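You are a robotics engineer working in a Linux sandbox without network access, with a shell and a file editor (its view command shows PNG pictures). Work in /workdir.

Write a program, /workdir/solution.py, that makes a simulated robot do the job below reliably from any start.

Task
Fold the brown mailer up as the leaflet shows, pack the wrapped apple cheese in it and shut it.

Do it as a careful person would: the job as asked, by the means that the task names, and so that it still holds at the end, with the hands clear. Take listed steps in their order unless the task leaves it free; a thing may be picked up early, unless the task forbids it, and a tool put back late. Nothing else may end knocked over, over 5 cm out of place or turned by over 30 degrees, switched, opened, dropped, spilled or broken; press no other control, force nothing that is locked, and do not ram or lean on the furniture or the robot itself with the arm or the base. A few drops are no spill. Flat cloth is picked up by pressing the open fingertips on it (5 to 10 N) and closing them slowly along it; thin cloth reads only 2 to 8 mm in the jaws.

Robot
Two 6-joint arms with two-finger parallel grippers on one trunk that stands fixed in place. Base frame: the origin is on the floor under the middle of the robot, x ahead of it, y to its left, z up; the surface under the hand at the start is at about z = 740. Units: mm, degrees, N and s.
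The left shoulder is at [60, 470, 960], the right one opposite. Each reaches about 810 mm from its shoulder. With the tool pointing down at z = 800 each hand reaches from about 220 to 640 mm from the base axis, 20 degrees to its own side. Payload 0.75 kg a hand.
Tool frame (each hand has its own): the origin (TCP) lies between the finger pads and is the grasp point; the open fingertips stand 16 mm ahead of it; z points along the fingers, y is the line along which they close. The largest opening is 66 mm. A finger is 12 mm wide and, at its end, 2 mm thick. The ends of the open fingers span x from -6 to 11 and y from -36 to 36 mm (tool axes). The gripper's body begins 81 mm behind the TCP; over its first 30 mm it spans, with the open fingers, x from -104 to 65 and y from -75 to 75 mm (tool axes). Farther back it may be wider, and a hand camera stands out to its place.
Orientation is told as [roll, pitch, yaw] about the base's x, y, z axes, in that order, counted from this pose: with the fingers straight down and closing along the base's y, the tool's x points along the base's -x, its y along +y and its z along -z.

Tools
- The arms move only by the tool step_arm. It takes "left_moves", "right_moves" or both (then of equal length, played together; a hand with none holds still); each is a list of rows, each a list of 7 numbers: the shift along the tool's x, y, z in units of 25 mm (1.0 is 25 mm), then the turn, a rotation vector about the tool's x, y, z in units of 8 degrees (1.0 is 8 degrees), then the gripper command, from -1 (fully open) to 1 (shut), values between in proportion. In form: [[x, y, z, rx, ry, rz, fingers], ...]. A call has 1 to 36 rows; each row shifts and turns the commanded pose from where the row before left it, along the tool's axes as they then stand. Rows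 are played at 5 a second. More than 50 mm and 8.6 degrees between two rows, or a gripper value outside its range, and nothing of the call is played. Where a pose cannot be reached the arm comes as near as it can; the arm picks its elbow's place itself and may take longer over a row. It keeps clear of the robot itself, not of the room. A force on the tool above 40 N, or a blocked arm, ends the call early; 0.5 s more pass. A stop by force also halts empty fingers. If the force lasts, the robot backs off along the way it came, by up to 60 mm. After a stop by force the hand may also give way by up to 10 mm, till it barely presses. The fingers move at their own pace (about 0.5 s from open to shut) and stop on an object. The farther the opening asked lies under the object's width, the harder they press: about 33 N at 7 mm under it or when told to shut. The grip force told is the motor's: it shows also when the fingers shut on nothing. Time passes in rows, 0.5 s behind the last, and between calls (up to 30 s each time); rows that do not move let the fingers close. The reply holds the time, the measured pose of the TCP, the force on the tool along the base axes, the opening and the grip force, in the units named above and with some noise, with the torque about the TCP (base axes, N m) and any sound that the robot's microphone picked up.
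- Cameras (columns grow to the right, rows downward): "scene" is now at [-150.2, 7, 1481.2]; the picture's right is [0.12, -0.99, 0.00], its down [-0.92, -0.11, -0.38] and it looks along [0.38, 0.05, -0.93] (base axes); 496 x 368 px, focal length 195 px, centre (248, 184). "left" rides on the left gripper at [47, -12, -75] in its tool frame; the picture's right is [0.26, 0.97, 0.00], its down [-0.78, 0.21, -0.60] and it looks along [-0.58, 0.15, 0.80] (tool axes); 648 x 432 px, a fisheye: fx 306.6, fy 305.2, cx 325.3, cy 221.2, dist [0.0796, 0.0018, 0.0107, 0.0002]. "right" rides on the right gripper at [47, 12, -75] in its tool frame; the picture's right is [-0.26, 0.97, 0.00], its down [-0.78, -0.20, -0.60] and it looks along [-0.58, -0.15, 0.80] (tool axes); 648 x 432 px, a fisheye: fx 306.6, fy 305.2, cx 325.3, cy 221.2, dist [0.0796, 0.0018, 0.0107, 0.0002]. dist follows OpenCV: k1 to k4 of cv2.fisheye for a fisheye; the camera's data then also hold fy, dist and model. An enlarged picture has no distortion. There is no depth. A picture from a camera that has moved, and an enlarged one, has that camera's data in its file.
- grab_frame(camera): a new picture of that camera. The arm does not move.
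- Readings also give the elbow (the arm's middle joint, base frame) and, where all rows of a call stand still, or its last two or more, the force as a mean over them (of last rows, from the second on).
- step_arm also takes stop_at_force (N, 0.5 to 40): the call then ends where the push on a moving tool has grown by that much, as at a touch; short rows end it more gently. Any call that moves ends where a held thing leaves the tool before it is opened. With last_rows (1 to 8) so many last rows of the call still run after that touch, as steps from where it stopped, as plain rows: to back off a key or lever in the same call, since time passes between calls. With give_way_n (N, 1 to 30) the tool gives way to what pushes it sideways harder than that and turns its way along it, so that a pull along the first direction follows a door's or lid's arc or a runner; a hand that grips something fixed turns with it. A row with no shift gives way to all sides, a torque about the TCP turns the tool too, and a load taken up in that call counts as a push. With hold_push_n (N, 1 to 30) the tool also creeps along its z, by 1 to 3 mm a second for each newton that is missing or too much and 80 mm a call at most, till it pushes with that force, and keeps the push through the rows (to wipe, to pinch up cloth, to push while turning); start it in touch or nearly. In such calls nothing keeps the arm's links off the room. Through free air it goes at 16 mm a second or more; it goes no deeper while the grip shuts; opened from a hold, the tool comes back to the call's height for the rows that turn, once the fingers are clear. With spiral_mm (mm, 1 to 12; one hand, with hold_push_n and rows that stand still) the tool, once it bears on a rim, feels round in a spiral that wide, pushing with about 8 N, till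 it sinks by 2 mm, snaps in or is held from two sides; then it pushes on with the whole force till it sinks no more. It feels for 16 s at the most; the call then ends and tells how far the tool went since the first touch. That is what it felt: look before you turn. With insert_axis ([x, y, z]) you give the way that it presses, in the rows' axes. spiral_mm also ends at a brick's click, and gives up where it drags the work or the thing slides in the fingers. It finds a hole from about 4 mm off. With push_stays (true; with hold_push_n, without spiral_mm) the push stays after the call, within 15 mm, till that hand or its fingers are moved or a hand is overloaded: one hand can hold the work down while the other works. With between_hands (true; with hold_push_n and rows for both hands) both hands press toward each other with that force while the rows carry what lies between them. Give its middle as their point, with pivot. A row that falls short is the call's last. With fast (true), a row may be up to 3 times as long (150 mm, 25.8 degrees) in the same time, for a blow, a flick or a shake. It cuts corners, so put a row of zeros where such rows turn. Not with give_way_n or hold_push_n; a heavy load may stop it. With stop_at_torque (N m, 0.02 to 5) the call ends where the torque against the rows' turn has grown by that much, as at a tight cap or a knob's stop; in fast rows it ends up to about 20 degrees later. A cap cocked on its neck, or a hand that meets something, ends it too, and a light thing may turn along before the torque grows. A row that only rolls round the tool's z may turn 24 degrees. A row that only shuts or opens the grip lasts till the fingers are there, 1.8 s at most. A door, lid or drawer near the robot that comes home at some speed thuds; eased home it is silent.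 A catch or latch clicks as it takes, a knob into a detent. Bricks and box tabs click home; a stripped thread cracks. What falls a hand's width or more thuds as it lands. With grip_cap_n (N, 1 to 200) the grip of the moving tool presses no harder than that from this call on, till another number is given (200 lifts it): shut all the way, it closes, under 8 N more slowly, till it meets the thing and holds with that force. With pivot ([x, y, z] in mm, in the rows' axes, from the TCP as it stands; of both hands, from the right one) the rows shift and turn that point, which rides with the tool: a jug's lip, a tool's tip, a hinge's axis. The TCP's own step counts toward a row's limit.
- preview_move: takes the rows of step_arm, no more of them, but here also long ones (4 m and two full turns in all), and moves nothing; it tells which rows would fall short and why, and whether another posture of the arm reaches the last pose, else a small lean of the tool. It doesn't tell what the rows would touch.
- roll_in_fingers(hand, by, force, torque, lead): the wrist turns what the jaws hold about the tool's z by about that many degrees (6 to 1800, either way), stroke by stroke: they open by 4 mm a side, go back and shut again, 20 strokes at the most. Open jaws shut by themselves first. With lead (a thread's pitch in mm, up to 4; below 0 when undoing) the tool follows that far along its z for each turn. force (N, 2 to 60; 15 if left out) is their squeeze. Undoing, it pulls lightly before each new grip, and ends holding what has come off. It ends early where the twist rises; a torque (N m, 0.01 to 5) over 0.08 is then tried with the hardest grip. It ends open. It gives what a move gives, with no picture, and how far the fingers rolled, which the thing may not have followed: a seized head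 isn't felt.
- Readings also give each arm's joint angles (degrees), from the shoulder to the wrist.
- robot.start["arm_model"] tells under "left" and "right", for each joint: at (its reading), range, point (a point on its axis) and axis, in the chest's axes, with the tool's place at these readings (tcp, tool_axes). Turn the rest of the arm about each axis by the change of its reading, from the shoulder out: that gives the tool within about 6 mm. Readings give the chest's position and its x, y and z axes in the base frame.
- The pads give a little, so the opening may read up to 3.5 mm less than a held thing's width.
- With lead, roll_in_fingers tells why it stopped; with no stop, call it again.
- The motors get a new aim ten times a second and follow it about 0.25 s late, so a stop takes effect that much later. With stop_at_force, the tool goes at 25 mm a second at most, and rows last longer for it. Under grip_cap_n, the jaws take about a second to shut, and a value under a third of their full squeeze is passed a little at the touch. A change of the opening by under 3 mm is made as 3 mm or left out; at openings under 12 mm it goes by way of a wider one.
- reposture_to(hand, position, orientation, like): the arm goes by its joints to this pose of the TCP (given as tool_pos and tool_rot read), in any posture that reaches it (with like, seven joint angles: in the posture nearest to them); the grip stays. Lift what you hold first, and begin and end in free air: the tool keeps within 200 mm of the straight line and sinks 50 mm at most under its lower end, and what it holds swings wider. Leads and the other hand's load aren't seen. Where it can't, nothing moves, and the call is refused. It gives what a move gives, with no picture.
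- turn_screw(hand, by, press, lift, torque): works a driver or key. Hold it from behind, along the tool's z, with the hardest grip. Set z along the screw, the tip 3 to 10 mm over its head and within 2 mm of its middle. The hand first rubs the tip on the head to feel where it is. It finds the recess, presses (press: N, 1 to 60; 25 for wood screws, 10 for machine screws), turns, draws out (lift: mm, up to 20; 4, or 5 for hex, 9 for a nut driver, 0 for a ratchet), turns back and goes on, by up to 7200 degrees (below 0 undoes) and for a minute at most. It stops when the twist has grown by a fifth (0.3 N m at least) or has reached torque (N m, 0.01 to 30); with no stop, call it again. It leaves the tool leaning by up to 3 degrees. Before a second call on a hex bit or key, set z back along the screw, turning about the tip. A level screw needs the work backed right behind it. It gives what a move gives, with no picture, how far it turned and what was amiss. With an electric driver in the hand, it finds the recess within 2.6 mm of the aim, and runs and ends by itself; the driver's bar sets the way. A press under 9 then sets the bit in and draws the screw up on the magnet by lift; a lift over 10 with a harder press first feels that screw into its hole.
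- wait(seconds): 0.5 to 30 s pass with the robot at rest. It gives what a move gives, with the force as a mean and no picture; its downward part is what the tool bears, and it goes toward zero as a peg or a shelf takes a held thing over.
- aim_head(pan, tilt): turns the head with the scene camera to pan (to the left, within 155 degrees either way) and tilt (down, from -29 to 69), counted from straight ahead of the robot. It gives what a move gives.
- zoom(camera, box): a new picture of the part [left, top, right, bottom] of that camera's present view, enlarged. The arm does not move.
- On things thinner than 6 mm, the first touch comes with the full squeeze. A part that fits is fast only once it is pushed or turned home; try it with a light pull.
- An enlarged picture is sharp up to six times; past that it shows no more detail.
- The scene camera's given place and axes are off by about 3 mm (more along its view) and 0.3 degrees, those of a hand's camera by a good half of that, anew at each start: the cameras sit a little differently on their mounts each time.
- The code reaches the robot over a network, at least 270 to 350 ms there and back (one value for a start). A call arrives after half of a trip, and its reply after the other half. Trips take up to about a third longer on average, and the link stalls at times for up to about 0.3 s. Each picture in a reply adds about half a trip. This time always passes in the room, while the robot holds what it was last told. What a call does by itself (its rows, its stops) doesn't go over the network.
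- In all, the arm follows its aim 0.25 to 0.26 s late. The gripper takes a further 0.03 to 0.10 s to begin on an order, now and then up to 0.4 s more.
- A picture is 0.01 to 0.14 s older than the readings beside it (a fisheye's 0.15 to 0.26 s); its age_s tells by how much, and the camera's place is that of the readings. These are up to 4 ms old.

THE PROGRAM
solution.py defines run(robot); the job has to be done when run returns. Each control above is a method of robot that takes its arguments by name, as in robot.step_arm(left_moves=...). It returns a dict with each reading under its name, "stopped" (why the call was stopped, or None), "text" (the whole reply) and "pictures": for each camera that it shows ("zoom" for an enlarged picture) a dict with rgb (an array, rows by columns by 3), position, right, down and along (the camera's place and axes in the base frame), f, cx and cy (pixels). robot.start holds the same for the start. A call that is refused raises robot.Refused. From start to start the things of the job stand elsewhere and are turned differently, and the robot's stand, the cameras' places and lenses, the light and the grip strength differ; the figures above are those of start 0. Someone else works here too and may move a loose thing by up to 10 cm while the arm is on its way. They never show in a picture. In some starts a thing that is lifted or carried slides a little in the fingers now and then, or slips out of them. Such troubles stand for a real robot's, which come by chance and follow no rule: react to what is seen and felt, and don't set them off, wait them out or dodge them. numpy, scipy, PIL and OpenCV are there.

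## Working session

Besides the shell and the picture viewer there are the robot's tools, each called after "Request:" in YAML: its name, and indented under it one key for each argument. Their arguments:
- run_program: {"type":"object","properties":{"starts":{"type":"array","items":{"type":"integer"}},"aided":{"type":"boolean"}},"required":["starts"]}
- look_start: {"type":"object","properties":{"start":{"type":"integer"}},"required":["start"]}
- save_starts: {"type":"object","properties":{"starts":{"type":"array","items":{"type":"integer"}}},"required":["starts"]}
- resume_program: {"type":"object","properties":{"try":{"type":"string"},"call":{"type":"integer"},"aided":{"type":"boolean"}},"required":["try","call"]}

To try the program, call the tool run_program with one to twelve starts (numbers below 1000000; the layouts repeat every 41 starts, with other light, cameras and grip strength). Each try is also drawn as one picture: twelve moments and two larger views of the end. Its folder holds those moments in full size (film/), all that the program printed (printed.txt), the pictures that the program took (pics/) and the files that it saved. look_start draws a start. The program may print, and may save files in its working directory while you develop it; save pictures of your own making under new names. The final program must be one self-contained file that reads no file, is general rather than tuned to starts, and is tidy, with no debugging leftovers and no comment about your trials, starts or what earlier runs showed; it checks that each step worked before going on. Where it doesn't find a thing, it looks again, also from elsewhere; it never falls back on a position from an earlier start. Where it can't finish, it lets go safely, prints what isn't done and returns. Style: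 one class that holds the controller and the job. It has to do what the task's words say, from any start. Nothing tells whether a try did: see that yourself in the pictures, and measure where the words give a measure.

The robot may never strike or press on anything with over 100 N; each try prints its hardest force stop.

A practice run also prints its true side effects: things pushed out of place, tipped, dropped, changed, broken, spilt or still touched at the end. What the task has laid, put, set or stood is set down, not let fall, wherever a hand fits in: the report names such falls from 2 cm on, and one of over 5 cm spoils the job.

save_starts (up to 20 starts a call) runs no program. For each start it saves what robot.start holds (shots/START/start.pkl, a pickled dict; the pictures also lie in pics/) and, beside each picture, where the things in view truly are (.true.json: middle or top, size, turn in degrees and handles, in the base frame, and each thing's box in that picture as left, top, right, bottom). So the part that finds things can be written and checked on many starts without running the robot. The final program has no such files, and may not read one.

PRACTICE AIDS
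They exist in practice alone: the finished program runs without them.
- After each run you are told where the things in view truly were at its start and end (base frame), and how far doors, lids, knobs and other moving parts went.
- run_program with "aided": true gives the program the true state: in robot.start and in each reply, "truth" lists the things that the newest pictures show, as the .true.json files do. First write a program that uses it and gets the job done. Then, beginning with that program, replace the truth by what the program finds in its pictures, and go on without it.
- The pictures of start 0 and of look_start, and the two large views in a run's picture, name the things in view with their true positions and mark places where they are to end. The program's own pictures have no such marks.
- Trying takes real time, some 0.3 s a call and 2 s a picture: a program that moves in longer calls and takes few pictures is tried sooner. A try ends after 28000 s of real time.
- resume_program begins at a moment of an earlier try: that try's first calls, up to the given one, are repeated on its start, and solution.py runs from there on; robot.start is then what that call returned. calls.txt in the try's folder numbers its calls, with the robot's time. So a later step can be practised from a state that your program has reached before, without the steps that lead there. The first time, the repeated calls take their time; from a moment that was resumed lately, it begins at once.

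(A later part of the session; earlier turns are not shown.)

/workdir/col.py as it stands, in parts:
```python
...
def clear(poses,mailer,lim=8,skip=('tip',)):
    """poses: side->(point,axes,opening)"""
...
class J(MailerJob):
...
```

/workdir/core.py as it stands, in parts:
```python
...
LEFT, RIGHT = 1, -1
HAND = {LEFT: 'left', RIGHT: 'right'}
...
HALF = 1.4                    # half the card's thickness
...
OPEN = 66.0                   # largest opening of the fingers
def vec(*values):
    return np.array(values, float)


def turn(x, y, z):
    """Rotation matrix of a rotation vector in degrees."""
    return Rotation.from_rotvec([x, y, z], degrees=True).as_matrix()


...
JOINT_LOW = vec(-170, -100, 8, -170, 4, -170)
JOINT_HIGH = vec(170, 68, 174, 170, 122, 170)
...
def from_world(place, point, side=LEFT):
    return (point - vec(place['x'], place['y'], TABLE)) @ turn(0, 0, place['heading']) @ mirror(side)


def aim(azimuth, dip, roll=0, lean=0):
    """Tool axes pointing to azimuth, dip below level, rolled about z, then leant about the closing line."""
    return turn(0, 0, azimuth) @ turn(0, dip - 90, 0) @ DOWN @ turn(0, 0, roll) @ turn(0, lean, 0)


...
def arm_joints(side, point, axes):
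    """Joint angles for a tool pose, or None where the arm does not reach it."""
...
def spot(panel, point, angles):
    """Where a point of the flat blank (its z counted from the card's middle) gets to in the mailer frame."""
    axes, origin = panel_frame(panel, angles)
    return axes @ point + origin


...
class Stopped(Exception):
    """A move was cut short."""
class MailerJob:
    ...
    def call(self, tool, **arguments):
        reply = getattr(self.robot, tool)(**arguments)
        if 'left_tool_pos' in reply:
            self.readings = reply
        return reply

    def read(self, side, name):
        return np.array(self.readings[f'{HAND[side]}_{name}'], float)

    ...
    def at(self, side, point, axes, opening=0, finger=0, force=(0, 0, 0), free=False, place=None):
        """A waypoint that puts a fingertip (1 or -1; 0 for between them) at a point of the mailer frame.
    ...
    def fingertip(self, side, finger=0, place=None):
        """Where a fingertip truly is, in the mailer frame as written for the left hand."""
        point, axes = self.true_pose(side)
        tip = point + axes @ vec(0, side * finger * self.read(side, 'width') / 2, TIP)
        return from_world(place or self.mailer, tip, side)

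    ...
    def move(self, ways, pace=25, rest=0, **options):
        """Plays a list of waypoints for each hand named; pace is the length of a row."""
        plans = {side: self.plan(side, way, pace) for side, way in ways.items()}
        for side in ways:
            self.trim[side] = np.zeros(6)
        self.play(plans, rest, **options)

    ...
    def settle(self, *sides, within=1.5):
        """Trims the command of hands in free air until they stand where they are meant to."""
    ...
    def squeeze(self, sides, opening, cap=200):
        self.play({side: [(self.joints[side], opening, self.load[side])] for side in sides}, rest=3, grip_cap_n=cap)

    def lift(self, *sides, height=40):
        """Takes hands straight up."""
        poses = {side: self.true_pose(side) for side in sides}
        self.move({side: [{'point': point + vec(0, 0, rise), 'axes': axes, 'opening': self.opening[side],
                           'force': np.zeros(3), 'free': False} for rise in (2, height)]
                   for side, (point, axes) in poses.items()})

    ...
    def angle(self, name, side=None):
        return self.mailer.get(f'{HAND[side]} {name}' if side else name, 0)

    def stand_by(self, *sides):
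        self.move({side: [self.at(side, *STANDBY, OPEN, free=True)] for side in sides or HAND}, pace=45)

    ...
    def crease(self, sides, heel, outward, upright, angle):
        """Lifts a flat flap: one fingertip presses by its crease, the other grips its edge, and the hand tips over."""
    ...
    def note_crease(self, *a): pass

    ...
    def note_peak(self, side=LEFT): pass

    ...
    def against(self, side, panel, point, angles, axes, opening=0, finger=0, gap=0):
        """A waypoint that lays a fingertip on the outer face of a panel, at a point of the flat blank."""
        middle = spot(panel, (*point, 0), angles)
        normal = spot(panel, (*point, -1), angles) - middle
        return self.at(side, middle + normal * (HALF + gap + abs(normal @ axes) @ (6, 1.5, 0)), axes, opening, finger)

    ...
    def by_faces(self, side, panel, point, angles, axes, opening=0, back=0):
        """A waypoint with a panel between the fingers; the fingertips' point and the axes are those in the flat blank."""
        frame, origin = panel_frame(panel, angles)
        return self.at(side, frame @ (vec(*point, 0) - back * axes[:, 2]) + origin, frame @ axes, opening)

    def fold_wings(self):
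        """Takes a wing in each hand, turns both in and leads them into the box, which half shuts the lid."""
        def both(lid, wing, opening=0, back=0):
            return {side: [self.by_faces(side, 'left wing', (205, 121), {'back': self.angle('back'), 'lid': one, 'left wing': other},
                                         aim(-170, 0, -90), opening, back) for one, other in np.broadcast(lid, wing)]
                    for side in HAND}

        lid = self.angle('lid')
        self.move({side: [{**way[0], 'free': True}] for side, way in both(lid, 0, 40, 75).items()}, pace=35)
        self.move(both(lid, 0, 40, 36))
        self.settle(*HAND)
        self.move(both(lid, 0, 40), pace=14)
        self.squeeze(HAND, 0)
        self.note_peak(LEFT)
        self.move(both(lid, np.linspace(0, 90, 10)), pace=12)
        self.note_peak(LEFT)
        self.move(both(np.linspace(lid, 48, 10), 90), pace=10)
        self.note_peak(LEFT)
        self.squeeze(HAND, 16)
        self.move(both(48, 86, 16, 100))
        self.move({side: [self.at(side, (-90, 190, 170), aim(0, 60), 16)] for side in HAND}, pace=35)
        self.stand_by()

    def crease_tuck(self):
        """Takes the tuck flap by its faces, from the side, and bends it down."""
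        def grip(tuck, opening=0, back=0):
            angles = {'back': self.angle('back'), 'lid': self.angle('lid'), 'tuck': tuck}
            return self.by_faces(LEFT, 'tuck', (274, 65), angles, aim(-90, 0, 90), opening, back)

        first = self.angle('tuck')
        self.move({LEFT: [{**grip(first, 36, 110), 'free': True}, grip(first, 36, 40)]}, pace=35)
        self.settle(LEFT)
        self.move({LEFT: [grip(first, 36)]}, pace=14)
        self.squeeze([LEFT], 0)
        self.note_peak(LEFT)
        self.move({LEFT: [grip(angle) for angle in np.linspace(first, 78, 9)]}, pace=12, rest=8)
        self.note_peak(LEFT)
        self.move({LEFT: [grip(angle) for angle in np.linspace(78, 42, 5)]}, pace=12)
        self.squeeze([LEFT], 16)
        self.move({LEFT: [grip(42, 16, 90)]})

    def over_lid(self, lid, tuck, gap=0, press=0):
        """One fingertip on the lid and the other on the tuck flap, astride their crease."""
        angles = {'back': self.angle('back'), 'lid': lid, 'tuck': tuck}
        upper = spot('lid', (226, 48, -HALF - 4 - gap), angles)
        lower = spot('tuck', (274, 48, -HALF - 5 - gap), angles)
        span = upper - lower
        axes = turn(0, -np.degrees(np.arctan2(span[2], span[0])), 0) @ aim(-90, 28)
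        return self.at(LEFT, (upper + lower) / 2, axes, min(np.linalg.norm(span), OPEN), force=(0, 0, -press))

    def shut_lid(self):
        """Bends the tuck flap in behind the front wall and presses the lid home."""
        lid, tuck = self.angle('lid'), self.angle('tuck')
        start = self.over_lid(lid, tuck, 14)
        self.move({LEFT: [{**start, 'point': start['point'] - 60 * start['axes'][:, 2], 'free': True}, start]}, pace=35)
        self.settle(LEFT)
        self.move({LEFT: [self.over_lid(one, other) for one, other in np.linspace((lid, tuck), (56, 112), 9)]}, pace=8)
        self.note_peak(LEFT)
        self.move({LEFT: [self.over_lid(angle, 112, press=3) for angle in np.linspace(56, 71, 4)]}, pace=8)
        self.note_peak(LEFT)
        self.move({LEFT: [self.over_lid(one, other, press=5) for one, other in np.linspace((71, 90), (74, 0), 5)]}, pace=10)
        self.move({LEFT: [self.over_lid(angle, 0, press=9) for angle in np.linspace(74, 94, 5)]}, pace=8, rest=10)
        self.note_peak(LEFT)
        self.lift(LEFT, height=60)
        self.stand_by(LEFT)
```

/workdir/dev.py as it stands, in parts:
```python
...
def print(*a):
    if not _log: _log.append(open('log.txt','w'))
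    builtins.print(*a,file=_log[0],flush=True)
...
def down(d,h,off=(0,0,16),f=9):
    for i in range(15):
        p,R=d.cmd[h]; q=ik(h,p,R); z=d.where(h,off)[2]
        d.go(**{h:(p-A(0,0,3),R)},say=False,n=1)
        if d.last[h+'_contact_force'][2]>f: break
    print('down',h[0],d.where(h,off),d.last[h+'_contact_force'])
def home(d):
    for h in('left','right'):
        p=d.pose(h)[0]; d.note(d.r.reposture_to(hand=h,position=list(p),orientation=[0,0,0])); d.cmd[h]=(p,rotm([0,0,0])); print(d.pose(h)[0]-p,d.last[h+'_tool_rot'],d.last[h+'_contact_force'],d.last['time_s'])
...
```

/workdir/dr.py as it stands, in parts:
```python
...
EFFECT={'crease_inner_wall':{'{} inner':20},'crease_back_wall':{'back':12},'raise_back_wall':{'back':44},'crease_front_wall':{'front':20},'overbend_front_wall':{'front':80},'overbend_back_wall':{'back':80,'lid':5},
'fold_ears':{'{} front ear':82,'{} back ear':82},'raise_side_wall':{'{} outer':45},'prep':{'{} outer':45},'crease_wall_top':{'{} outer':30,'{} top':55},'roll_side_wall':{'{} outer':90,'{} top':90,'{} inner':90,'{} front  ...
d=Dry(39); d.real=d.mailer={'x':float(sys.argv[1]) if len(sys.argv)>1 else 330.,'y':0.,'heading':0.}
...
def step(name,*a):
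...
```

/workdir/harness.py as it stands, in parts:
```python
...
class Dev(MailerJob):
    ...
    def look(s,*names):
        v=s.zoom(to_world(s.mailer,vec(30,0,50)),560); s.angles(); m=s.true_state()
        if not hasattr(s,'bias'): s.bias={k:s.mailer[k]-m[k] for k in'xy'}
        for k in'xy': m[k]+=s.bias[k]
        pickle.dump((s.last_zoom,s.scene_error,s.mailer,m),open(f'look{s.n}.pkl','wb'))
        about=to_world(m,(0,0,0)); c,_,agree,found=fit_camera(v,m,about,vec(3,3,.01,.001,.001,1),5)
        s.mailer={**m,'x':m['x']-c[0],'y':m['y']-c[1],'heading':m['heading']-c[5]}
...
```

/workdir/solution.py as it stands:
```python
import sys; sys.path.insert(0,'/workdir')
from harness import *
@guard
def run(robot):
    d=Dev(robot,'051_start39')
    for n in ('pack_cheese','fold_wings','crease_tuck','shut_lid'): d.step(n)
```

```bash
cd /workdir && cat > t.py <<'E'
from col import *
import core
np.set_printoptions(precision=1,suppress=True,linewidth=200)
j=J(385); j.mailer['back']=88
core.JOINT_LOW[:]=-360; core.JOINT_HIGH[:]=360
for l,t in [(45,42),(50,70),(53,90),(56,112),(71,112),(72,60),(74,0),(94,0)]:
    w=j.over_lid(l,t); print(l,t,from_world(j.mailer,w['tip']),w['axes'][:,2]*10,w['axes'][:,1]*10,round(w['opening']),arm_joints(LEFT,w['point'],w['axes']))
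E
python3 t.py
```

```text
45 42 [-24.4  48.  151.5] [-1.8 -8.8 -4.3] [ 9.3  0.  -3.8] 49 [  34.3   28.5  105.9   85.5   56.2 -102.9]
50 70 [-31.4  48.  136.1] [ 0.  -8.8 -4.7] [10.   0.   0.1] 46 [  38.3   24.8  115.1   99.8   44.5 -134.5]
53 90 [-32.5  48.  126.4] [ 1.3 -8.8 -4.5] [9.6 0.  2.8] 43 [  41.2   24.3  120.5  117.1   40.5 -163.1]
56 112 [-31.   48.  117.8] [ 2.6 -8.8 -3.9] [8.3 0.  5.6] 38 [ 44.3  25.9 124.9 138.9  43.  162.8]
71 112 [-41.6  48.   91.4] [ 3.6 -8.8 -3.1] [6.5 0.  7.6] 38 [ 48.2  32.4 128.3 156.5  54.2 135.3]
72 60 [-52.9  48.   97.5] [ 1.3 -8.8 -4.5] [9.6 0.  2.8] 48 [  43.5   27.6  123.7  125.9   42.9 -172.2]
74 0 [-53.9  48.  108.7] [-1.5 -8.8 -4.4] [ 9.4  0.  -3.3] 48 [  37.3   30.9  113.    95.1   53.1 -117.5]
94 0 [-62.   48.   65.8] [ 0.1 -8.8 -4.7] [10.   0.   0.1] 48 [  41.5   33.7  120.   116.1   47.  -154.2]
```

```bash
cd /workdir && sed -i 's/, 0) @ aim(-90, 28)$/, 0) @ aim(-90, 30, 180)/' core.py && python3 t.py | cut -d']' -f4- && python3 dr.py 385 "$(cat box.txt)" | tail -1
```

```text
 49 [ 34.6  28.3 104.7  82.4  55.8  80.1]
 46 [ 38.8  24.1 114.5  96.7  42.7  48.8]
 43 [ 41.9  23.4 120.2 115.6  37.7  19. ]
 38 [ 45.2  25.  125.  140.3  40.1 -17.5]
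 38 [ 49.4  31.6 128.6 159.4  52.1 -45.9]
 48 [ 44.1  26.6 123.5 125.1  40.    9.3]
 48 [ 37.5  30.4 112.1  91.9  52.   65.6]
 48 [ 42.   32.8 119.7 114.2  44.5  28.2]
shut_lid () 89 rows q5min [37. 48.] |q4,q6|max [159.  85.] l.fin+1/tuck 0@22-72; l.fin-1/lid -1@22-74; l.fin+1/front 2@44-44; l.fin-1/left top 3@68-68; l.fin-1/left inner 3@68-68; l.fin-1/tuck -1@74-74; l.fin-1/left wing -1@74-74
```

Request:
resume_program:
  try: "051_start39"
  call: 381
  aided: true

```text
start 39: the program ran to its end; ended at 914 s after 66 calls; force stops 0; side effects: none; picture: runs/052_start39/film.png
truly, at the start (base frame, mm): brown mailer middle [320.0, 117.0, 741.0], turned -89.0 degrees; wrapped apple cheese middle [266.0, -230.0, 756.0], turned -92.0 degrees; brown mailer inside top [324.0, 117.0, 743.0], turned -89.0 degrees; brown mailer left outer wall middle [316.0, 247.0, 741.0], turned to 0.0 degrees (shut 90.0, open 0.0); brown mailer right inner wall middle [325.0, -82.0, 741.0], turned to 0.0 degrees (shut 90.0, open 0.0); brown mailer back wall middle [413.0, 120.0, 741.0], turned to -0.0 degrees (shut 90.0, open 0.0); brown mailer right wall top middle [324.0, -47.0, 741.0], turned to 0.0 degrees (shut 90.0, open 0.0); brown mailer front wall middle [227.0, 115.0, 741.0], turned to 0.0 degrees (shut 90.0, open 0.0); brown mailer right front ear middle [231.0, -7.0, 741.0], turned to -0.0 degrees (shut 90.0, open 0.0); brown mailer right outer wall middle [323.0, -13.0, 741.0], turned to 0.0 degrees (shut 90.0, open 0.0); brown mailer left back ear middle [408.0, 242.0, 741.0], turned to 0.0 degrees (shut 90.0, open 0.0); brown mailer left wall top middle [315.0, 282.0, 741.0], turned to 0.0 degrees (shut 90.0, open 0.0); brown mailer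 left front ear middle [225.0, 237.0, 741.0], turned to -0.0 degrees (shut 90.0, open 0.0); brown mailer left inner wall middle [314.0, 316.0, 741.0], turned to 0.0 degrees (shut 90.0, open 0.0); brown mailer right back ear middle [414.0, -3.0, 741.0], turned to 0.0 degrees (shut 90.0, open 0.0); brown mailer lid middle [504.0, 122.0, 741.0], turned to 0.0 degrees (shut 90.0, open 0.0)
truly, at the end (base frame, mm): brown mailer middle [367.0, 15.0, 742.0], turned -85.0 degrees; wrapped apple cheese middle [370.0, 12.0, 759.0], turned 5.0 degrees; brown mailer inside top [371.0, 15.0, 743.0], turned -85.0 degrees; brown mailer left lid wing middle [369.0, 126.0, 843.0], turned to -4.9 degrees (shut 90.0, open 0.0); brown mailer right lid wing middle [390.0, -94.0, 843.0], turned to -5.1 degrees (shut 90.0, open 0.0); brown mailer left wall top middle [358.0, 109.0, 804.0], turned to 95.0 degrees (shut 90.0, open 0.0); brown mailer right wall top middle [376.0, -80.0, 804.0], turned to 95.0 degrees (shut 90.0, open 0.0); brown mailer left outer wall middle [358.0, 113.0, 773.0], turned to 89.6 degrees (shut 90.0, open 0.0); brown mailer left back ear middle [391.0, 113.0, 771.0], turned to 89.6 degrees (shut 90.0, open 0.0); brown mailer left inner wall middle [358.0, 106.0, 773.0], turned to 84.4 degrees (shut 90.0, open 0.0); brown mailer right outer wall middle [377.0, -83.0, 773.0], turned to 89.6 degrees (shut 90.0, open 0.0); brown mailer left front ear middle [324.0, 106.0, 772.0], turned to 89.5 degrees (shut 90.0, open 0.0); brown mailer right inner wall middle [376.0, -76.0, 773.0], turned to 84.7 degrees (shut 90.0, open 0.0); brown mailer right front ear middle [343.0, -83.0, 772.0], turned to 89.5 degrees (shut 90.0, open 0.0); brown mailer right back ear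 middle [409.0, -77.0, 771.0], turned to 89.6 degrees (shut 90.0, open 0.0); brown mailer lid middle [379.0, 16.0, 841.0], turned to 51.9 degrees (shut 90.0, open 0.0)
truly, parts that move: brown mailer left outer wall turns from 90 (shut) to 0 (open) degrees: 0 at the start, 0 to 89.8 on the way, 89.6 at the end; brown mailer right inner wall turns from 90 (shut) to 0 (open) degrees: 0 at the start, 0 to 110.3 on the way, 84.7 at the end; brown mailer back wall turns from 90 (shut) to 0 (open) degrees: -0 at the start, -0 to 91.3 on the way, 91.2 at the end; brown mailer right wall top turns from 90 (shut) to 0 (open) degrees: 0 at the start, 0 to 106.1 on the way, 95 at the end; brown mailer front wall turns from 90 (shut) to 0 (open) degrees: 0 at the start, 0 to 90.3 on the way, 90.3 at the end; brown mailer right front ear turns from 90 (shut) to 0 (open) degrees: -0 at the start, -0 to 89.6 on the way, 89.5 at the end; brown mailer right outer wall turns from 90 (shut) to 0 (open) degrees: 0 at the start, 0 to 90 on the way, 89.6 at the end; brown mailer left back ear turns from 90 (shut) to 0 (open) degrees: 0 at the start, 0 to 89.6 on the way, 89.6 at the end
```

```bash
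cd /workdir && cat > l.sh <<'E'
# usage: sh l.sh [cols] : logs of the latest run batch
n=$(ls -d runs/*/ | tail -1 | cut -c6-8)
for r in runs/${n}_*; do echo "#### $r"; sed "s/ ear/E/g; s/: /=/g; s/, / /g; s/front/f/g; s/back/b/g; s/inner/in/g; s/outer/out/g; s/lid wing/W/g; s/ flap//g; s/  */ /g" $r/log.txt | sed -E "${2:+s/[LR](out|in|top|fE|bE)=[0-9]+ ?//g}" | cut -c1-${1:-200}; done
E
sh l.sh 170 1
```

```text
#### runs/052_start39
resumed at call 381 785.8 785.8
>> pack_cheese
393 r tip [30.9 0.1 32.6] err [ 3.8 0. -1.7] F [0.2 1.7 0. ] w 54.8 [-23.2 0.2 24. ]
 ang 394 {b=88 f=88 } [382.0 12.0 742.0] 1.0 0
395 r tip [28.5 2.7 14.1] err [ 1.5 -2.6 -3.1] F [-2.1 -4. 3.8] w 54.8 [-25.7 2.7 5.7]
 ang 396 {b=88 f=88 } [382.0 12.0 741.0] 1.0 0
 ! 397 ['heard=click click']
 ang 401 {b=88 f=88 } [379.0 10.0 741.0] 1.0 0
== pack_cheese=call 402 t 823.0 374.3 6.9 0.9
>> fold_wings
409 l tip [ 68.6 120.5 141.2] err [-0.3 -0.6 -3.5] F [-0.9 1.5 3.1] w 2.0 [ 66.6 120.4 141.3]
 ang 410 {b=88 f=88 lid=-3} [378.0 9.0 741.0] 2.0 0
411 l tip [ 33.5 87.2 145.3] err [-0.5 -0.9 -1.4] F [-7. 6.7 -0.5] w 2.0 [ 33.5 85.2 145.2]
 ang 412 {b=88 f=88 lid=-3 LW=87 RW=91} [380.0 7.0 742.0] 3.0 1
413 l tip [-20. 87.5 94.6] err [-1.8 -0.5 -1. ] F [ 1.1 -2.6 3.9] w 2.0 [-20. 85.5 94.6]
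 ang 414 {b=88 f=88 lid=45 LW=88 RW=90} [377.0 11.0 742.0] 2.0 0
 ang 419 {b=88 f=89 lid=18 LW=78 RW=78} [378.0 12.0 741.0] 2.0 0
== fold_wings=call 420 t 856.0 373.9 9.1 2.3
>> crease_tuck
426 l tip [ 22.4 63.4 206.9] err [ 3.1 -1.5 -0.2] F [-1.2 2.8 1.9] w 2.0 [ 24.3 63.4 207.5]
 ang 427 {b=91 f=89 lid=14 LW=65 RW=65 tuck=2} [378.0 12.0 741.0] 2.0 0
428 l tip [ -3.6 63.6 175.3] err [-2.9 -1.5 -0.2] F [-3.6 4.2 4.9] w 2.0 [ -3.7 63.6 177.3]
 ang 429 {b=91 f=89 lid=18 LW=63 RW=61 tuck=75} [378.0 13.0 741.0] 2.0 0
 ang 433 {b=91 f=89 lid=17 LW=50 RW=51 tuck=40} [378.0 12.0 741.0] 2.0 0
== crease_tuck=call 434 t 881.0 373.6 8.7 2.2
>> shut_lid
437 l tip [-24.6 44.7 131.5] err [26.9 -0.1 29.9] F [10.1 0.3 19.8] w 42.2 [ 8.1 48.8 157.9]
 ang 438 {b=91 f=89 lid=27 LW=41 RW=43 tuck=128} [371.0 13.0 742.0] 4.0 0
439 l tip [-20. 42.4 119.2] err [36.7 -1. 48.9] F [12.4 -0.9 36.1] w 45.2 [ 4.9 48.9 156.4]
 ang 440 {b=91 f=89 lid=32 LW=30 RW=30 tuck=140} [371.0 13.0 742.0] 4.0 0
442 l tip [-81.3 45.2 68.1] err [ 7.3 -2.2 9.8] F [ 3.7 -0.1 19.8] w 48.2 [-33.3 45.6 72.4]
 ang 443 {b=91 f=90 lid=86 LW=-23 RW=30 tuck=44} [367.0 15.0 742.0] 6.0 0
 ang 446 {b=91 f=90 lid=52 LW=-5 RW=-5 tuck=66} [367.0 15.0 742.0] 5.0 0
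== shut_lid=call 447 t 914.0 362.9 11.7 5.4
```

```bash
cd /workdir && python3 - <<'E'
s=open('core.py').read()
s=s.replace("both(np.linspace(lid, 48, 10), 90), pace=10)","both(np.linspace(lid, 61, 12), 90), pace=10, rest=10)")
s=s.replace("""        self.move(both(48, 86, 16, 100))
        self.move({side: [self.at(side, (-90, 190, 170), aim(0, 60), 16)] for side in HAND}, pace=35)
""","""        self.note_peak(LEFT)
        self.move(both(60, 88, 16, 48), pace=14)
        self.move({side: [self.at(side, (-70, 170, 110), aim(0, 40), 16), self.at(side, (-50, 210, 130), aim(0, 70), 16)]
                   for side in HAND}, pace=35)
""")
s=s.replace("np.linspace((lid, tuck), (56, 112), 9)","np.linspace((lid, tuck), (max(lid, 58), 112), 9)").replace("np.linspace(56, 71, 4)","np.linspace(max(lid, 58), 71, 4)").replace("aim(-90, 30, 180)","aim(-90, 34, 180)")
open('core.py','w').write(s)
s=open('dr.py').read()
s=s.replace("'lid':45}","'lid':57}")
open('dr.py','w').write(s)
E
cat > solution.py <<'E'
import sys; sys.path.insert(0,'/workdir')
from harness import *
@guard
def run(robot):
    d=Dev(robot,'052_start39')
    for n in ('fold_wings','crease_tuck','shut_lid'):
        d.step(n)
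        if d.angle('lid')<48: break
E
python3 dr.py 378 "$(cat box.txt)"
```

```text
fold_wings () 86 rows q5min [40. 40.] |q4,q6|max [ 90. 146.] l.fin+1/left wing -1@20-62; l.fin-1/left wing -1@20-62; r.fin-1/right wing -1@20-62; r.fin+1/right wing -1@20-62; l.eye/plate 2@68-68; r.eye/plate 2@68-68
crease_tuck () 49 rows q5min [51. 47.] |q4,q6|max [126. 121.] l.fin+1/tuck -1@18-42; l.fin-1/tuck -1@18-42; l.fin+1/left wing 3@34-34
shut_lid () 90 rows q5min [32. 47.] |q4,q6|max [167.  80.] l.fin-1/lid -1@40-74; l.fin-1/left wing 2@40-74; l.fin+1/tuck -1@50-72; l.fin-1/tuck -1@74-74
```

Request:
resume_program:
  try: "052_start39"
  call: 402
  aided: true

```text
start 39: the program ran to its end; ended at 859 s after 19 calls; force stops 0; side effects: none; picture: runs/053_start39/film.png
truly, at the start (base frame, mm): brown mailer middle [320.0, 117.0, 741.0], turned -89.0 degrees; wrapped apple cheese middle [266.0, -230.0, 756.0], turned -92.0 degrees; brown mailer inside top [324.0, 117.0, 743.0], turned -89.0 degrees; brown mailer left outer wall middle [316.0, 247.0, 741.0], turned to 0.0 degrees (shut 90.0, open 0.0); brown mailer right inner wall middle [325.0, -82.0, 741.0], turned to 0.0 degrees (shut 90.0, open 0.0); brown mailer back wall middle [413.0, 120.0, 741.0], turned to -0.0 degrees (shut 90.0, open 0.0); brown mailer right wall top middle [324.0, -47.0, 741.0], turned to 0.0 degrees (shut 90.0, open 0.0); brown mailer front wall middle [227.0, 115.0, 741.0], turned to 0.0 degrees (shut 90.0, open 0.0); brown mailer right front ear middle [231.0, -7.0, 741.0], turned to -0.0 degrees (shut 90.0, open 0.0); brown mailer right outer wall middle [323.0, -13.0, 741.0], turned to 0.0 degrees (shut 90.0, open 0.0); brown mailer left back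 ear middle [408.0, 242.0, 741.0], turned to 0.0 degrees (shut 90.0, open 0.0); brown mailer left wall top middle [315.0, 282.0, 741.0], turned to 0.0 degrees (shut 90.0, open 0.0); brown mailer left front ear middle [225.0, 237.0, 741.0], turned to -0.0 degrees (shut 90.0, open 0.0); brown mailer left inner wall middle [314.0, 316.0, 741.0], turned to 0.0 degrees (shut 90.0, open 0.0); brown mailer right back ear middle [414.0, -3.0, 741.0], turned to 0.0 degrees (shut 90.0, open 0.0); brown mailer lid middle [504.0, 122.0, 741.0], turned to 0.0 degrees (shut 90.0, open 0.0)
truly, at the end (base frame, mm): brown mailer middle [378.0, 10.0, 741.0], turned -89.0 degrees; wrapped apple cheese middle [380.0, 8.0, 759.0], turned 1.0 degrees; brown mailer inside top [382.0, 11.0, 743.0], turned -89.0 degrees; brown mailer left lid wing middle [383.0, 99.0, 843.0], turned to 86.0 degrees (shut 90.0, open 0.0); brown mailer left wall top middle [376.0, 106.0, 805.0], turned to 80.4 degrees (shut 90.0, open 0.0); brown mailer right lid wing middle [387.0, -78.0, 843.0], turned to 86.0 degrees (shut 90.0, open 0.0); brown mailer right wall top middle [380.0, -85.0, 805.0], turned to 80.9 degrees (shut 90.0, open 0.0); brown mailer left outer wall middle [375.0, 109.0, 773.0], turned to 89.6 degrees (shut 90.0, open 0.0); brown mailer right outer wall middle [380.0, -88.0, 773.0], turned to 89.6 degrees (shut 90.0, open 0.0); brown mailer left inner wall middle [376.0, 102.0, 775.0], turned to 98.9 degrees (shut 90.0, open 0.0); brown mailer left front ear middle [341.0, 105.0, 772.0], turned to 89.5 degrees (shut 90.0, open 0.0); brown mailer right inner wall middle [380.0, -81.0, 775.0], turned to 98.4 degrees (shut 90.0, open 0.0); brown mailer right back ear middle [414.0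, -84.0, 771.0], turned to 89.6 degrees (shut 90.0, open 0.0); brown mailer right front ear middle [346.0, -86.0, 772.0], turned to 89.5 degrees (shut 90.0, open 0.0); brown mailer lid middle [405.0, 11.0, 855.0], turned to 32.0 degrees (shut 90.0, open 0.0); brown mailer tuck flap middle [357.0, 10.0, 928.0], turned to 0.6 degrees (shut 90.0, open 0.0)
truly, parts that move: brown mailer left outer wall turns from 90 (shut) to 0 (open) degrees: 0 at the start, 0 to 89.6 on the way, 89.6 at the end; brown mailer right inner wall turns from 90 (shut) to 0 (open) degrees: 0 at the start, 0 to 98.4 on the way, 98.4 at the end; brown mailer back wall turns from 90 (shut) to 0 (open) degrees: -0 at the start, -0 to 88.3 on the way, 88.2 at the end; brown mailer right wall top turns from 90 (shut) to 0 (open) degrees: 0 at the start, 0 to 80.9 on the way, 80.9 at the end; brown mailer front wall turns from 90 (shut) to 0 (open) degrees: 0 at the start, 0 to 89.4 on the way, 89.4 at the end; brown mailer right front ear turns from 90 (shut) to 0 (open) degrees: -0 at the start, -0 to 89.5 on the way, 89.5 at the end; brown mailer right outer wall turns from 90 (shut) to 0 (open) degrees: 0 at the start, 0 to 89.6 on the way, 89.6 at the end; brown mailer left back ear turns from 90 (shut) to 0 (open) degrees: 0 at the start, 0 to 89.6 on the way, 89.6 at the end
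```

```bash
cd /workdir; sh l.sh 170 1
```

```text
#### runs/053_start39
resumed at call 402 823.0 823.0
>> fold_wings
409 l tip [ 68.2 120.5 141.6] err [-0.7 -0.7 -3.1] F [-0.2 1.5 3.1] w 2.0 [ 66.2 120.5 141.7]
 ang 410 {b=88 f=88 lid=-3} [377.0 9.0 742.0] 2.0 0
411 l tip [ 33.7 86.2 146.1] err [-0.3 -2. -0.6] F [-6.6 8.5 -0.4] w 2.0 [ 33.7 84.2 146. ]
 ang 412 {b=88 f=88 lid=-3 LW=87 RW=91} [380.0 6.0 742.0] 3.0 1
413 l tip [-23.7 86.1 76.4] err [-0.6 -2. -0. ] F [-1.2 5.3 3.1] w 2.0 [-23.7 84.1 76.4]
 ang 414 {b=88 f=88 lid=58 LW=90 RW=90} [378.0 11.0 741.0] 1.0 0
415 l tip [-23.4 91.2 76.7] err [-0.2 -3.7 0.4] F [-0.6 5. 3.4] w 15.8 [-23.4 75.4 76.8]
 ang 416 {b=88 f=89 lid=58 LW=86 RW=86} [378.0 10.0 741.0] 1.0 0
 ang 420 {b=88 f=89 lid=32 LW=86 RW=86} [378.0 10.0 741.0] 1.0 0
== fold_wings=call 421 t 859.0 373.8 7.3 1.2
```

```bash
cd /workdir && python3 - <<'E'
s=open('core.py').read()
a=s.index("    def crease_tuck(self):")
s=s[:a]+'''    def crease_tuck(self):
        """Takes the tuck flap by its faces, from the side, and bends it down."""
        def grip(lid, tuck, opening=0, back=0):
            angles = {'back': self.angle('back'), 'lid': lid, 'tuck': tuck}
            return self.by_faces(LEFT, 'tuck', (280, 67), angles, aim(-90, 0, 90), opening, back)

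        first = self.angle('lid'), self.angle('tuck')
        self.move({LEFT: [{**grip(*first, 40, 110), 'free': True}, grip(*first, 40, 40)]}, pace=35)
        self.settle(LEFT)
        self.move({LEFT: [grip(*first, 40)]}, pace=14)
        self.squeeze([LEFT], 0)
        self.note_peak(LEFT)
        self.move({LEFT: [grip(*angles) for angles in np.linspace(first, (42, 94), 10)]}, pace=12, rest=12)
        self.note_peak(LEFT)
        self.move({LEFT: [grip(*angles) for angles in np.linspace((42, 94), (36, 52), 5)]}, pace=12)
        self.squeeze([LEFT], 16)
        self.move({LEFT: [grip(36, 52, 16, 70)]})

    def over_lid(self, lid, tuck, gap=0, press=0):
        """One fingertip on the lid and the other on the tuck flap, astride their crease."""
        angles = {'back': self.angle('back'), 'lid': lid, 'tuck': tuck}
        upper = spot('lid', (226, 48, -HALF - 4 - gap), angles)
        lower = spot('tuck', (np.interp(lid, (56, 70), (283, 274)), 48, -HALF - 5 - gap), angles)
        span = upper - lower
        axes = turn(0, -np.degrees(np.arctan2(span[2], span[0])), 0) @ aim(-90, 30, 180)
        return self.at(LEFT, (upper + lower) / 2, turn(0, 0, -8) @ axes, min(np.linalg.norm(span), OPEN), force=(0, 0, -press))

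    def shut_lid(self):
        """Bends the tuck flap in behind the front wall and presses the lid home."""
        def follow(start, end, press, **options):
            self.move({LEFT: [self.over_lid(*angles, press=press) for angles in np.linspace(start, end, 6)]}, pace=8, **options)
            self.note_peak(LEFT)

        lid, tuck = self.angle('lid'), self.angle('tuck')
        start = self.over_lid(lid, tuck, 12)
        self.move({LEFT: [{**start, 'point': start['point'] - 50 * start['axes'][:, 2], 'free': True}, start]}, pace=35)
        self.settle(LEFT)
        follow((lid, tuck), (54, 60), 0)
        follow((54, 60), (56, 112), 0)
        follow((56, 112), (71, 112), 3)
        follow((71, 90), (76, 0), 5)
        follow((76, 0), (93, 0), 9, rest=10)
        self.lift(LEFT, height=60)
        self.stand_by(LEFT)
'''
open('core.py','w').write(s)
s=open('dr.py').read()
s=s.replace("'lid':57}","'lid':32}").replace("{'tuck':42}","{'tuck':50}")
open('dr.py','w').write(s)
E
cat > solution.py <<'E'
import sys; sys.path.insert(0,'/workdir')
from harness import *
@guard
def run(robot):
    d=Dev(robot,'053_start39')
    for n in ('crease_tuck','shut_lid'):
        d.step(n)
        if d.angle('left wing')<75: break
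    d.call('wait',seconds=10); d.look()
E
python3 dr.py 378 "{**$(cat box.txt),'lid':32,'left wing':86,'right wing':86}"
```

```text
crease_tuck () 54 rows q5min [50. 47.] |q4,q6|max [122. 118.] l.fin+1/tuck 1@20-48; l.fin-1/tuck 1@20-48; l.fin+1/left wing 0@36-42
shut_lid () 96 rows q5min [42. 47.] |q4,q6|max [145.  94.] l.fin+1/tuck -1@28-66; l.fin+1/front 3@52-52; l.fin+1/left outer 4@52-52; l.fin-1/lid -1@56-82; l.fin-1/tuck 0@82-82; l.fin-1/left wing -0@82-82
```

Request:
resume_program:
  try: "053_start39"
  call: 421
  aided: true

```text
start 39: the program ran to its end; ended at 929 s after 31 calls; force stops 0; side effects: none; picture: runs/054_start39/film.png
truly, at the start (base frame, mm): brown mailer middle [320.0, 117.0, 741.0], turned -89.0 degrees; wrapped apple cheese middle [266.0, -230.0, 756.0], turned -92.0 degrees; brown mailer inside top [324.0, 117.0, 743.0], turned -89.0 degrees; brown mailer left outer wall middle [316.0, 247.0, 741.0], turned to 0.0 degrees (shut 90.0, open 0.0); brown mailer right inner wall middle [325.0, -82.0, 741.0], turned to 0.0 degrees (shut 90.0, open 0.0); brown mailer back wall middle [413.0, 120.0, 741.0], turned to -0.0 degrees (shut 90.0, open 0.0); brown mailer right wall top middle [324.0, -47.0, 741.0], turned to 0.0 degrees (shut 90.0, open 0.0); brown mailer front wall middle [227.0, 115.0, 741.0], turned to 0.0 degrees (shut 90.0, open 0.0); brown mailer right front ear middle [231.0, -7.0, 741.0], turned to -0.0 degrees (shut 90.0, open 0.0); brown mailer right outer wall middle [323.0, -13.0, 741.0], turned to 0.0 degrees (shut 90.0, open 0.0); brown mailer left back ear middle [408.0, 242.0, 741.0], turned to 0.0 degrees (shut 90.0, open 0.0); brown mailer left wall top middle [315.0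, 282.0, 741.0], turned to 0.0 degrees (shut 90.0, open 0.0); brown mailer left front ear middle [225.0, 237.0, 741.0], turned to -0.0 degrees (shut 90.0, open 0.0); brown mailer left inner wall middle [314.0, 316.0, 741.0], turned to 0.0 degrees (shut 90.0, open 0.0); brown mailer right back ear middle [414.0, -3.0, 741.0], turned to 0.0 degrees (shut 90.0, open 0.0); brown mailer lid middle [504.0, 122.0, 741.0], turned to 0.0 degrees (shut 90.0, open 0.0)
truly, at the end (base frame, mm): brown mailer middle [393.0, 11.0, 741.0], turned -93.0 degrees; wrapped apple cheese middle [392.0, 8.0, 759.0], turned -3.0 degrees; brown mailer right wall top middle [388.0, -84.0, 805.0], turned to 80.9 degrees (shut 90.0, open 0.0); brown mailer left wall top middle [399.0, 106.0, 805.0], turned to 80.4 degrees (shut 90.0, open 0.0); brown mailer left lid wing middle [393.0, 99.0, 801.0], turned to 88.6 degrees (shut 90.0, open 0.0); brown mailer right lid wing middle [383.0, -76.0, 801.0], turned to 88.6 degrees (shut 90.0, open 0.0); brown mailer left outer wall middle [399.0, 109.0, 773.0], turned to 89.6 degrees (shut 90.0, open 0.0); brown mailer right outer wall middle [388.0, -87.0, 773.0], turned to 89.6 degrees (shut 90.0, open 0.0); brown mailer right back ear middle [421.0, -86.0, 771.0], turned to 89.6 degrees (shut 90.0, open 0.0); brown mailer left inner wall middle [399.0, 102.0, 775.0], turned to 98.9 degrees (shut 90.0, open 0.0); brown mailer right inner wall middle [388.0, -80.0, 775.0], turned to 98.4 degrees (shut 90.0, open 0.0); brown mailer right front ear middle [354.0, -82.0, 771.0], turned to 89.6 degrees (shut 90.0, open 0.0); brown mailer tuck flap middle [314.0, 15.0, 831.0], turned to 39.1 degrees (shut 90.0, open 0.0); brown mailer lid middle [396.0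, 11.0, 823.0], turned to 70.7 degrees (shut 90.0, open 0.0); brown mailer front wall middle [332.0, 14.0, 773.0], turned to 90.9 degrees (shut 90.0, open 0.0); brown mailer back wall middle [454.0, 7.0, 773.0], turned to 91.2 degrees (shut 90.0, open 0.0)
truly, parts that move: brown mailer left outer wall turns from 90 (shut) to 0 (open) degrees: 0 at the start, 0 to 89.6 on the way, 89.6 at the end; brown mailer right inner wall turns from 90 (shut) to 0 (open) degrees: 0 at the start, 0 to 98.4 on the way, 98.4 at the end; brown mailer back wall turns from 90 (shut) to 0 (open) degrees: -0 at the start, -0 to 91.2 on the way, 91.2 at the end; brown mailer right wall top turns from 90 (shut) to 0 (open) degrees: 0 at the start, 0 to 80.9 on the way, 80.9 at the end; brown mailer front wall turns from 90 (shut) to 0 (open) degrees: 0 at the start, 0 to 90.9 on the way, 90.9 at the end; brown mailer right front ear turns from 90 (shut) to 0 (open) degrees: -0 at the start, -0 to 89.6 on the way, 89.6 at the end; brown mailer right outer wall turns from 90 (shut) to 0 (open) degrees: 0 at the start, 0 to 89.6 on the way, 89.6 at the end; brown mailer left back ear turns from 90 (shut) to 0 (open) degrees: 0 at the start, 0 to 89.6 on the way, 89.6 at the end
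```

```bash
cd /workdir; sh l.sh 170 1
```

```text
#### runs/054_start39
resumed at call 421 859.0 859.0
>> crease_tuck
424 l tip [-13.5 65.8 196.8] err [ 2.4 -1.1 -1.2] F [-2.8 3.7 3.4] w 2.0 [-11.8 65.8 197.8]
 ang 425 {b=91 f=89 lid=28 LW=85 RW=85} [378.0 10.0 741.0] 1.0 0
426 l tip [-37.3 64.5 130. ] err [ 1.6 -2.5 0. ] F [-3.6 0.1 4. ] w 2.0 [-38.7 64.5 131.5]
 ang 427 {b=91 f=89 lid=42 LW=88 RW=88 tuck=90} [382.0 8.0 741.0] 1.0 0
 ang 431 {b=91 f=89 lid=37 LW=87 RW=87 tuck=48} [382.0 11.0 741.0] 1.0 0
== crease_tuck=call 432 t 882.2 377.2 8.0 0.8
>> shut_lid
437 l tip [-73.7 52.6 122.8] err [2.6 0.8 1.1] F [ 5.6 -3.3 -0.9] w 57.8 [-16.7 44.8 128.2]
 ang 438 {b=91 f=89 lid=52 LW=88 RW=88 tuck=60} [382.0 11.0 741.0] 1.0 0
439 l tip [-55.3 48.8 91.5] err [-1.6 -1.6 -0.8] F [0.3 0.2 5. ] w 44.9 [-24. 44.1 123.3]
 ang 440 {b=91 f=89 lid=60 LW=88 RW=88 tuck=82} [393.0 11.0 741.0] -3.0 0
441 l tip [-60.6 50.4 65.4] err [-2.8 0.4 -5.1] F [ 0.6 -0.2 5.2] w 38.0 [-37.5 46.6 95.3]
 ang 442 {b=91 f=89 lid=75 LW=89 RW=89 tuck=72} [393.0 11.0 741.0] -3.0 0
443 l tip [-82. 51.8 97.9] err [ 1.8 0.5 -5.8] F [-4.8 2.2 3.1] w 47.9 [-36. 45.4 86.3]
 ang 444 {b=91 f=89 lid=80 LW=89 RW=89 tuck=50} [393.0 11.0 741.0] -3.0 0
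445 l tip [-83.2 47.9 67.6] err [ 5.8 -3. 8. ] F [ 1.7 1.2 21.2] w 48.2 [-35.5 41.6 71.3]
 ang 446 {b=91 f=90 lid=87 LW=89 RW=89 tuck=27} [393.0 11.0 741.0] -3.0 0
 ang 449 {b=91 f=91 lid=71 LW=89 RW=89 tuck=39} [393.0 11.0 741.0] -3.0 0
== shut_lid=call 450 t 917.4 389.0 7.5 -3.6
 ang 452 {b=91 f=91 lid=71 LW=89 RW=89 tuck=39} [393.0 11.0 741.0] -3.0 0
```

```bash
cd /workdir && python3 - <<'E'
s=open('core.py').read()
s=s.replace("""    def shut_lid(self):""","""    def behind_box(self, gap):
        return self.against(RIGHT, 'back', (98, -5), {'back': self.angle('back')}, aim(-90, 62, -90, 20), 44, gap=gap)

    def shut_lid(self):""")
s=s.replace("""        self.move({LEFT: [{**start, 'point': start['point'] - 50 * start['axes'][:, 2], 'free': True}, start]}, pace=35)
        self.settle(LEFT)
        follow(""","""        behind = self.behind_box(16)
        self.move({LEFT: [{**start, 'point': start['point'] - 50 * start['axes'][:, 2], 'free': True}, start],
                   RIGHT: [{**behind, 'point': behind['point'] + vec(0, -90, 90), 'free': True}, behind]}, pace=35)
        self.move({RIGHT: [self.behind_box(0)]}, pace=8)
        self.settle(*HAND)
        follow(""")
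s=s.replace("""        self.lift(LEFT, height=60)
        self.stand_by(LEFT)
""","""        self.move({RIGHT: [behind]})
        self.lift(*HAND, height=70)
        self.stand_by()
""")
s=s.replace("(226, 48, -HALF","(226, 42, -HALF").replace("(283, 274)), 48,","(283, 272)), 42,").replace("(71, 112), 3)","(70, 110), 3)").replace("follow((71, 90)","follow((70, 90)")
open('core.py','w').write(s)
E
cat > solution.py <<'E'
import sys; sys.path.insert(0,'/workdir')
from harness import *
@guard
def run(robot):
    d=Dev(robot,'054_start39')
    d.step('shut_lid')
    d.call('wait',seconds=10); d.look()
E
python3 dr.py 378 "{**$(cat box.txt),'lid':37,'tuck':48,'left wing':86,'right wing':86}"
```

```text
  self.move({LEFT: [{**start, 'point': start['point'] - 50 * start['axes'][:, 2], 'free': True}, start],
    ~~~~~~~~~^^^^^^^^^^^^^^^^^^^^^^^^^^^^^^^^^^^^^^^^^^^^^^^^^^^^^^^^^^^^^^^^^^^^^^^^^^^^^^^^^^^^^^^^^^^^^
               RIGHT: [{**behind, 'point': behind['point'] + vec(0, -90, 90), 'free': True}, behind]}, pace=35)
               ^^^^^^^^^^^^^^^^^^^^^^^^^^^^^^^^^^^^^^^^^^^^^^^^^^^^^^^^^^^^^^^^^^^^^^^^^^^^^^^^^^^^^^^^^^^^^^^^
  File "/workdir/core.py", line 510, in move
    plans = {side: self.plan(side, way, pace) for side, way in ways.items()}
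                   ~~~~~~~~~^^^^^^^^^^^^^^^^^
  File "/workdir/core.py", line 483, in plan
    end = self.joints_for(side, goal['point'], goal['axes'])
  File "/workdir/core.py", line 455, in joints_for
    raise RuntimeError(f'the {HAND[side]} hand cannot reach {np.round(point)}')
RuntimeError: the right hand cannot reach [469.  -2. 790.]
```

```bash
cd /workdir && python3 - <<'E'
s=open('core.py').read()
s=s.replace("(98, -5), {'back': self.angle('back')}, aim(-90, 62, -90, 20), 44, gap=gap)","(100, 4), {'back': self.angle('back')}, aim(-108, 28, -90), gap=gap)")
s=s.replace("(226, 42, -HALF","(226, 26, -HALF").replace("(283, 272)), 42,","(283, 272)), 26,").replace("vec(0, -90, 90), 'free'","vec(0, -130, 40), 'free'")
s=s.replace("""        self.move({RIGHT: [behind]})
        self.lift(*HAND, height=70)
""","""        self.lift(LEFT, height=70)
        self.move({RIGHT: [behind, beside]}, pace=35)
""").replace("{**behind, 'point': behind['point'] + vec(0, -130, 40), 'free': True}","{**beside, 'free': True}").replace("        behind = self.behind_box(16)\n","        behind = self.behind_box(16)\n        beside = {**behind, 'point': behind['point'] + vec(0, -130, 40)}\n")
open('core.py','w').write(s)
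E
for x in 378 395; do python3 dr.py $x "{**$(cat box.txt),'lid':37,'tuck':48,'left wing':86,'right wing':86}" | tail -1; done
```

```text
shut_lid () 101 rows q5min [40. 47.] |q4,q6|max [143.  91.] r.eye/lid -1@12-48; r.eye/right wing -1@12-48; r.fin-1/back -1@20-80; r.fin-1/lid -1@20-80; r.fin+1/back -1@20-80; r.fin+1/lid -1@20-80; r.fin+1/right back ear 2@20-80; r.fin+1/right outer 2@20-80; r.fin+1/right wing 2@20-80; l.fin+1/tuck -1@26-66; l.fin-1/lid -1@56-86; l.fin-1/tuck -1@82-86
shut_lid () 101 rows q5min [40. 48.] |q4,q6|max [140.  93.] r.eye/lid -1@12-48; r.eye/right wing -1@12-48; r.fin-1/back -1@20-80; r.fin-1/lid -1@20-80; r.fin+1/back -1@20-80; r.fin+1/lid -1@20-80; r.fin+1/right back ear 2@20-80; r.fin+1/right outer 2@20-80; r.fin+1/right wing 2@20-80; l.fin+1/tuck -1@26-66; l.fin-1/lid -1@56-86; l.fin-1/tuck -1@82-86
```

```bash
cd /workdir && cat > t.py <<'E'
from col import *
np.set_printoptions(precision=0,suppress=True,linewidth=200)
j=J(392); j.mailer.update(eval(open('box.txt').read())); j.mailer.update({'lid':37,'tuck':48,'left wing':86,'right wing':86,'back':90})
for az,dip,Y,Xb,roll in [(-114,24,10,96,-90),(-118,24,5,96,-90),(-118,20,5,98,-70),(-116,30,5,96,-60),(-120,30,0,96,-90),(-115,24,5,100,-110),(-115,24,5,100,-130)]:
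    w=j.against(RIGHT,'back',(Xb,Y),{'back':90},aim(az,dip,roll)); print(az,dip,Y,roll,arm_joints(RIGHT,w['point'],w['axes']),{f'{a}/{b}':round(v) for (a,b),v in clear({RIGHT:(w['point'],w['axes'],0)},j.mailer,12).items()})
E
python3 t.py
```

```text
-114 24 10 -90 [ 30.  67.  54.  72.  73. -27.] {'r.fin-1/back': 0, 'r.fin-1/lid': 1, 'r.fin-1/right back ear': 11, 'r.fin-1/right outer': 10, 'r.fin-1/right top': 12, 'r.fin-1/right inner': 12, 'r.fin-1/right wing': 9, 'r.fin+1/back': 2, 'r.fin+1/lid': 7, 'r.fin+1/right back ear': 10, 'r.fin+1/right outer': 8, 'r.fin+1/right top': 12, 'r.fin+1/right inner': 12, 'r.fin+1/right wing': 9, 'r.rail/table': 5, 'r.eye/back': 7, 'r.eye/lid': 7, 'r.eye/right back ear': 10, 'r.eye/right outer': 7, 'r.eye/right top': 7, 'r.eye/right inner': 7, 'r.eye/right wing': 7}
-118 24 5 -90 None {'r.fin-1/back': 1, 'r.fin-1/lid': 3, 'r.fin+1/back': 3, 'r.fin+1/lid': 11, 'r.rail/table': 5, 'r.eye/back': 7, 'r.eye/lid': 6, 'r.eye/right back ear': 10, 'r.eye/right outer': 7, 'r.eye/right top': 7, 'r.eye/right inner': 7, 'r.eye/right wing': 6}
-118 20 5 -70 None {'r.fin-1/back': 0, 'r.fin-1/lid': 1, 'r.fin-1/right wing': 11, 'r.fin+1/back': 4, 'r.rail/table': -2, 'r.eye/back': 3, 'r.eye/lid': 8, 'r.eye/right back ear': 3, 'r.eye/right outer': 0, 'r.eye/right top': 1, 'r.eye/right inner': 6, 'r.eye/right wing': 8}
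-116 30 5 -60 [ 32.  67.  50.  65.  72. -52.] {'r.fin-1/back': -1, 'r.fin-1/lid': -1, 'r.fin-1/right wing': 11, 'r.fin+1/back': 4, 'r.eye/back': 2, 'r.eye/lid': 5, 'r.eye/right back ear': 2, 'r.eye/right outer': -1, 'r.eye/right top': 0, 'r.eye/right inner': 5, 'r.eye/right wing': 5}
-120 30 0 -90 None {'r.fin-1/back': 1, 'r.fin-1/lid': 2, 'r.fin+1/back': 3, 'r.fin+1/lid': 10, 'r.eye/lid': 2, 'r.eye/right wing': 2}
-115 24 5 -110 None {'r.fin-1/back': 2, 'r.fin-1/lid': 5, 'r.fin+1/back': 1, 'r.fin+1/lid': 5, 'r.fin+1/right back ear': 5, 'r.fin+1/right outer': 4, 'r.fin+1/right top': 9, 'r.fin+1/right inner': 8, 'r.fin+1/right wing': 7, 'r.rail/table': 8, 'r.rail/back': 12, 'r.rail/right outer': 9, 'r.eye/lid': 4, 'r.eye/right wing': 4}
-115 24 5 -130 None {'r.fin-1/back': 3, 'r.fin-1/lid': 6, 'r.fin+1/back': -1, 'r.fin+1/lid': -1, 'r.fin+1/right back ear': 5, 'r.fin+1/right outer': 5, 'r.fin+1/right top': 2, 'r.fin+1/right inner': 2, 'r.fin+1/right wing': -1, 'r.rail/back': 10, 'r.rail/right back ear': 11, 'r.rail/right outer': 7, 'r.rail/right top': 8, 'r.d405/table': 3}
```

```bash
cd /workdir && python3 - <<'E'
s=open('core.py').read()
a=s.index("    def behind_box(self, gap):"); b=s.index("    def shut_lid(self):")
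s=s[:a]+'''    def hold_on_wall(self):
        """Holds the box down with the right fingertips on top of its side wall."""
        def on_wall(inset, height, press=0):
            return self.at(RIGHT, (-5, inset, height), aim(-90, 52, -90), force=(0, 0, -press))

        self.move({RIGHT: [{**on_wall(135, 105), 'free': True}]}, pace=35)
        for inset in (93.5, 91):
            self.move({RIGHT: [on_wall(inset + 8, 84), on_wall(inset, 75)]}, pace=14)
            self.settle(RIGHT, within=1.2)
            self.move({RIGHT: [on_wall(inset, 68, 6), on_wall(inset, 68, 17)]}, pace=4)
            if self.fingertip(RIGHT)[2] > 62:
                return
        raise Stopped('the box is not held')

'''+s[b:]
a=s.index("        behind = self.behind_box(16)"); b=s.index("        follow((lid, tuck), (54")
s=s[:a]+'''        self.hold_on_wall()
        self.move({LEFT: [{**start, 'point': start['point'] - 50 * start['axes'][:, 2], 'free': True}, start]}, pace=35)
        self.settle(LEFT)
'''+s[b:]
s=s.replace("""        self.lift(LEFT, height=70)
        self.move({RIGHT: [behind, beside]}, pace=35)
""","""        self.lift(*HAND, height=50)
""")
s=s.replace("(226, 26, -HALF","(226, 32, -HALF").replace("(283, 272)), 26,","(283, 272)), 32,")
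s=s.replace("            self.move({LEFT: [self.over_lid(*angles, press=press) for angles in np.linspace(start, end, 6)]}, pace=8, **options)\n","            self.move({LEFT: [self.over_lid(*angles, press=press) for angles in np.linspace(start, end, 6)]}, pace=8, **options)\n            self.note_crease([RIGHT], 0)\n")
open('core.py','w').write(s)
E
python3 dr.py 385 "{**$(cat box.txt),'lid':37,'tuck':48,'left wing':86,'right wing':86}" | tail -1
```

```text
shut_lid () 108 rows q5min [41. 34.] |q4,q6|max [141.  91.] l.fin+1/tuck -1@34-90; l.fin-1/lid -1@34-96; l.fin-1/tuck -1@94-94; l.fin-1/left wing -1@94-96
```

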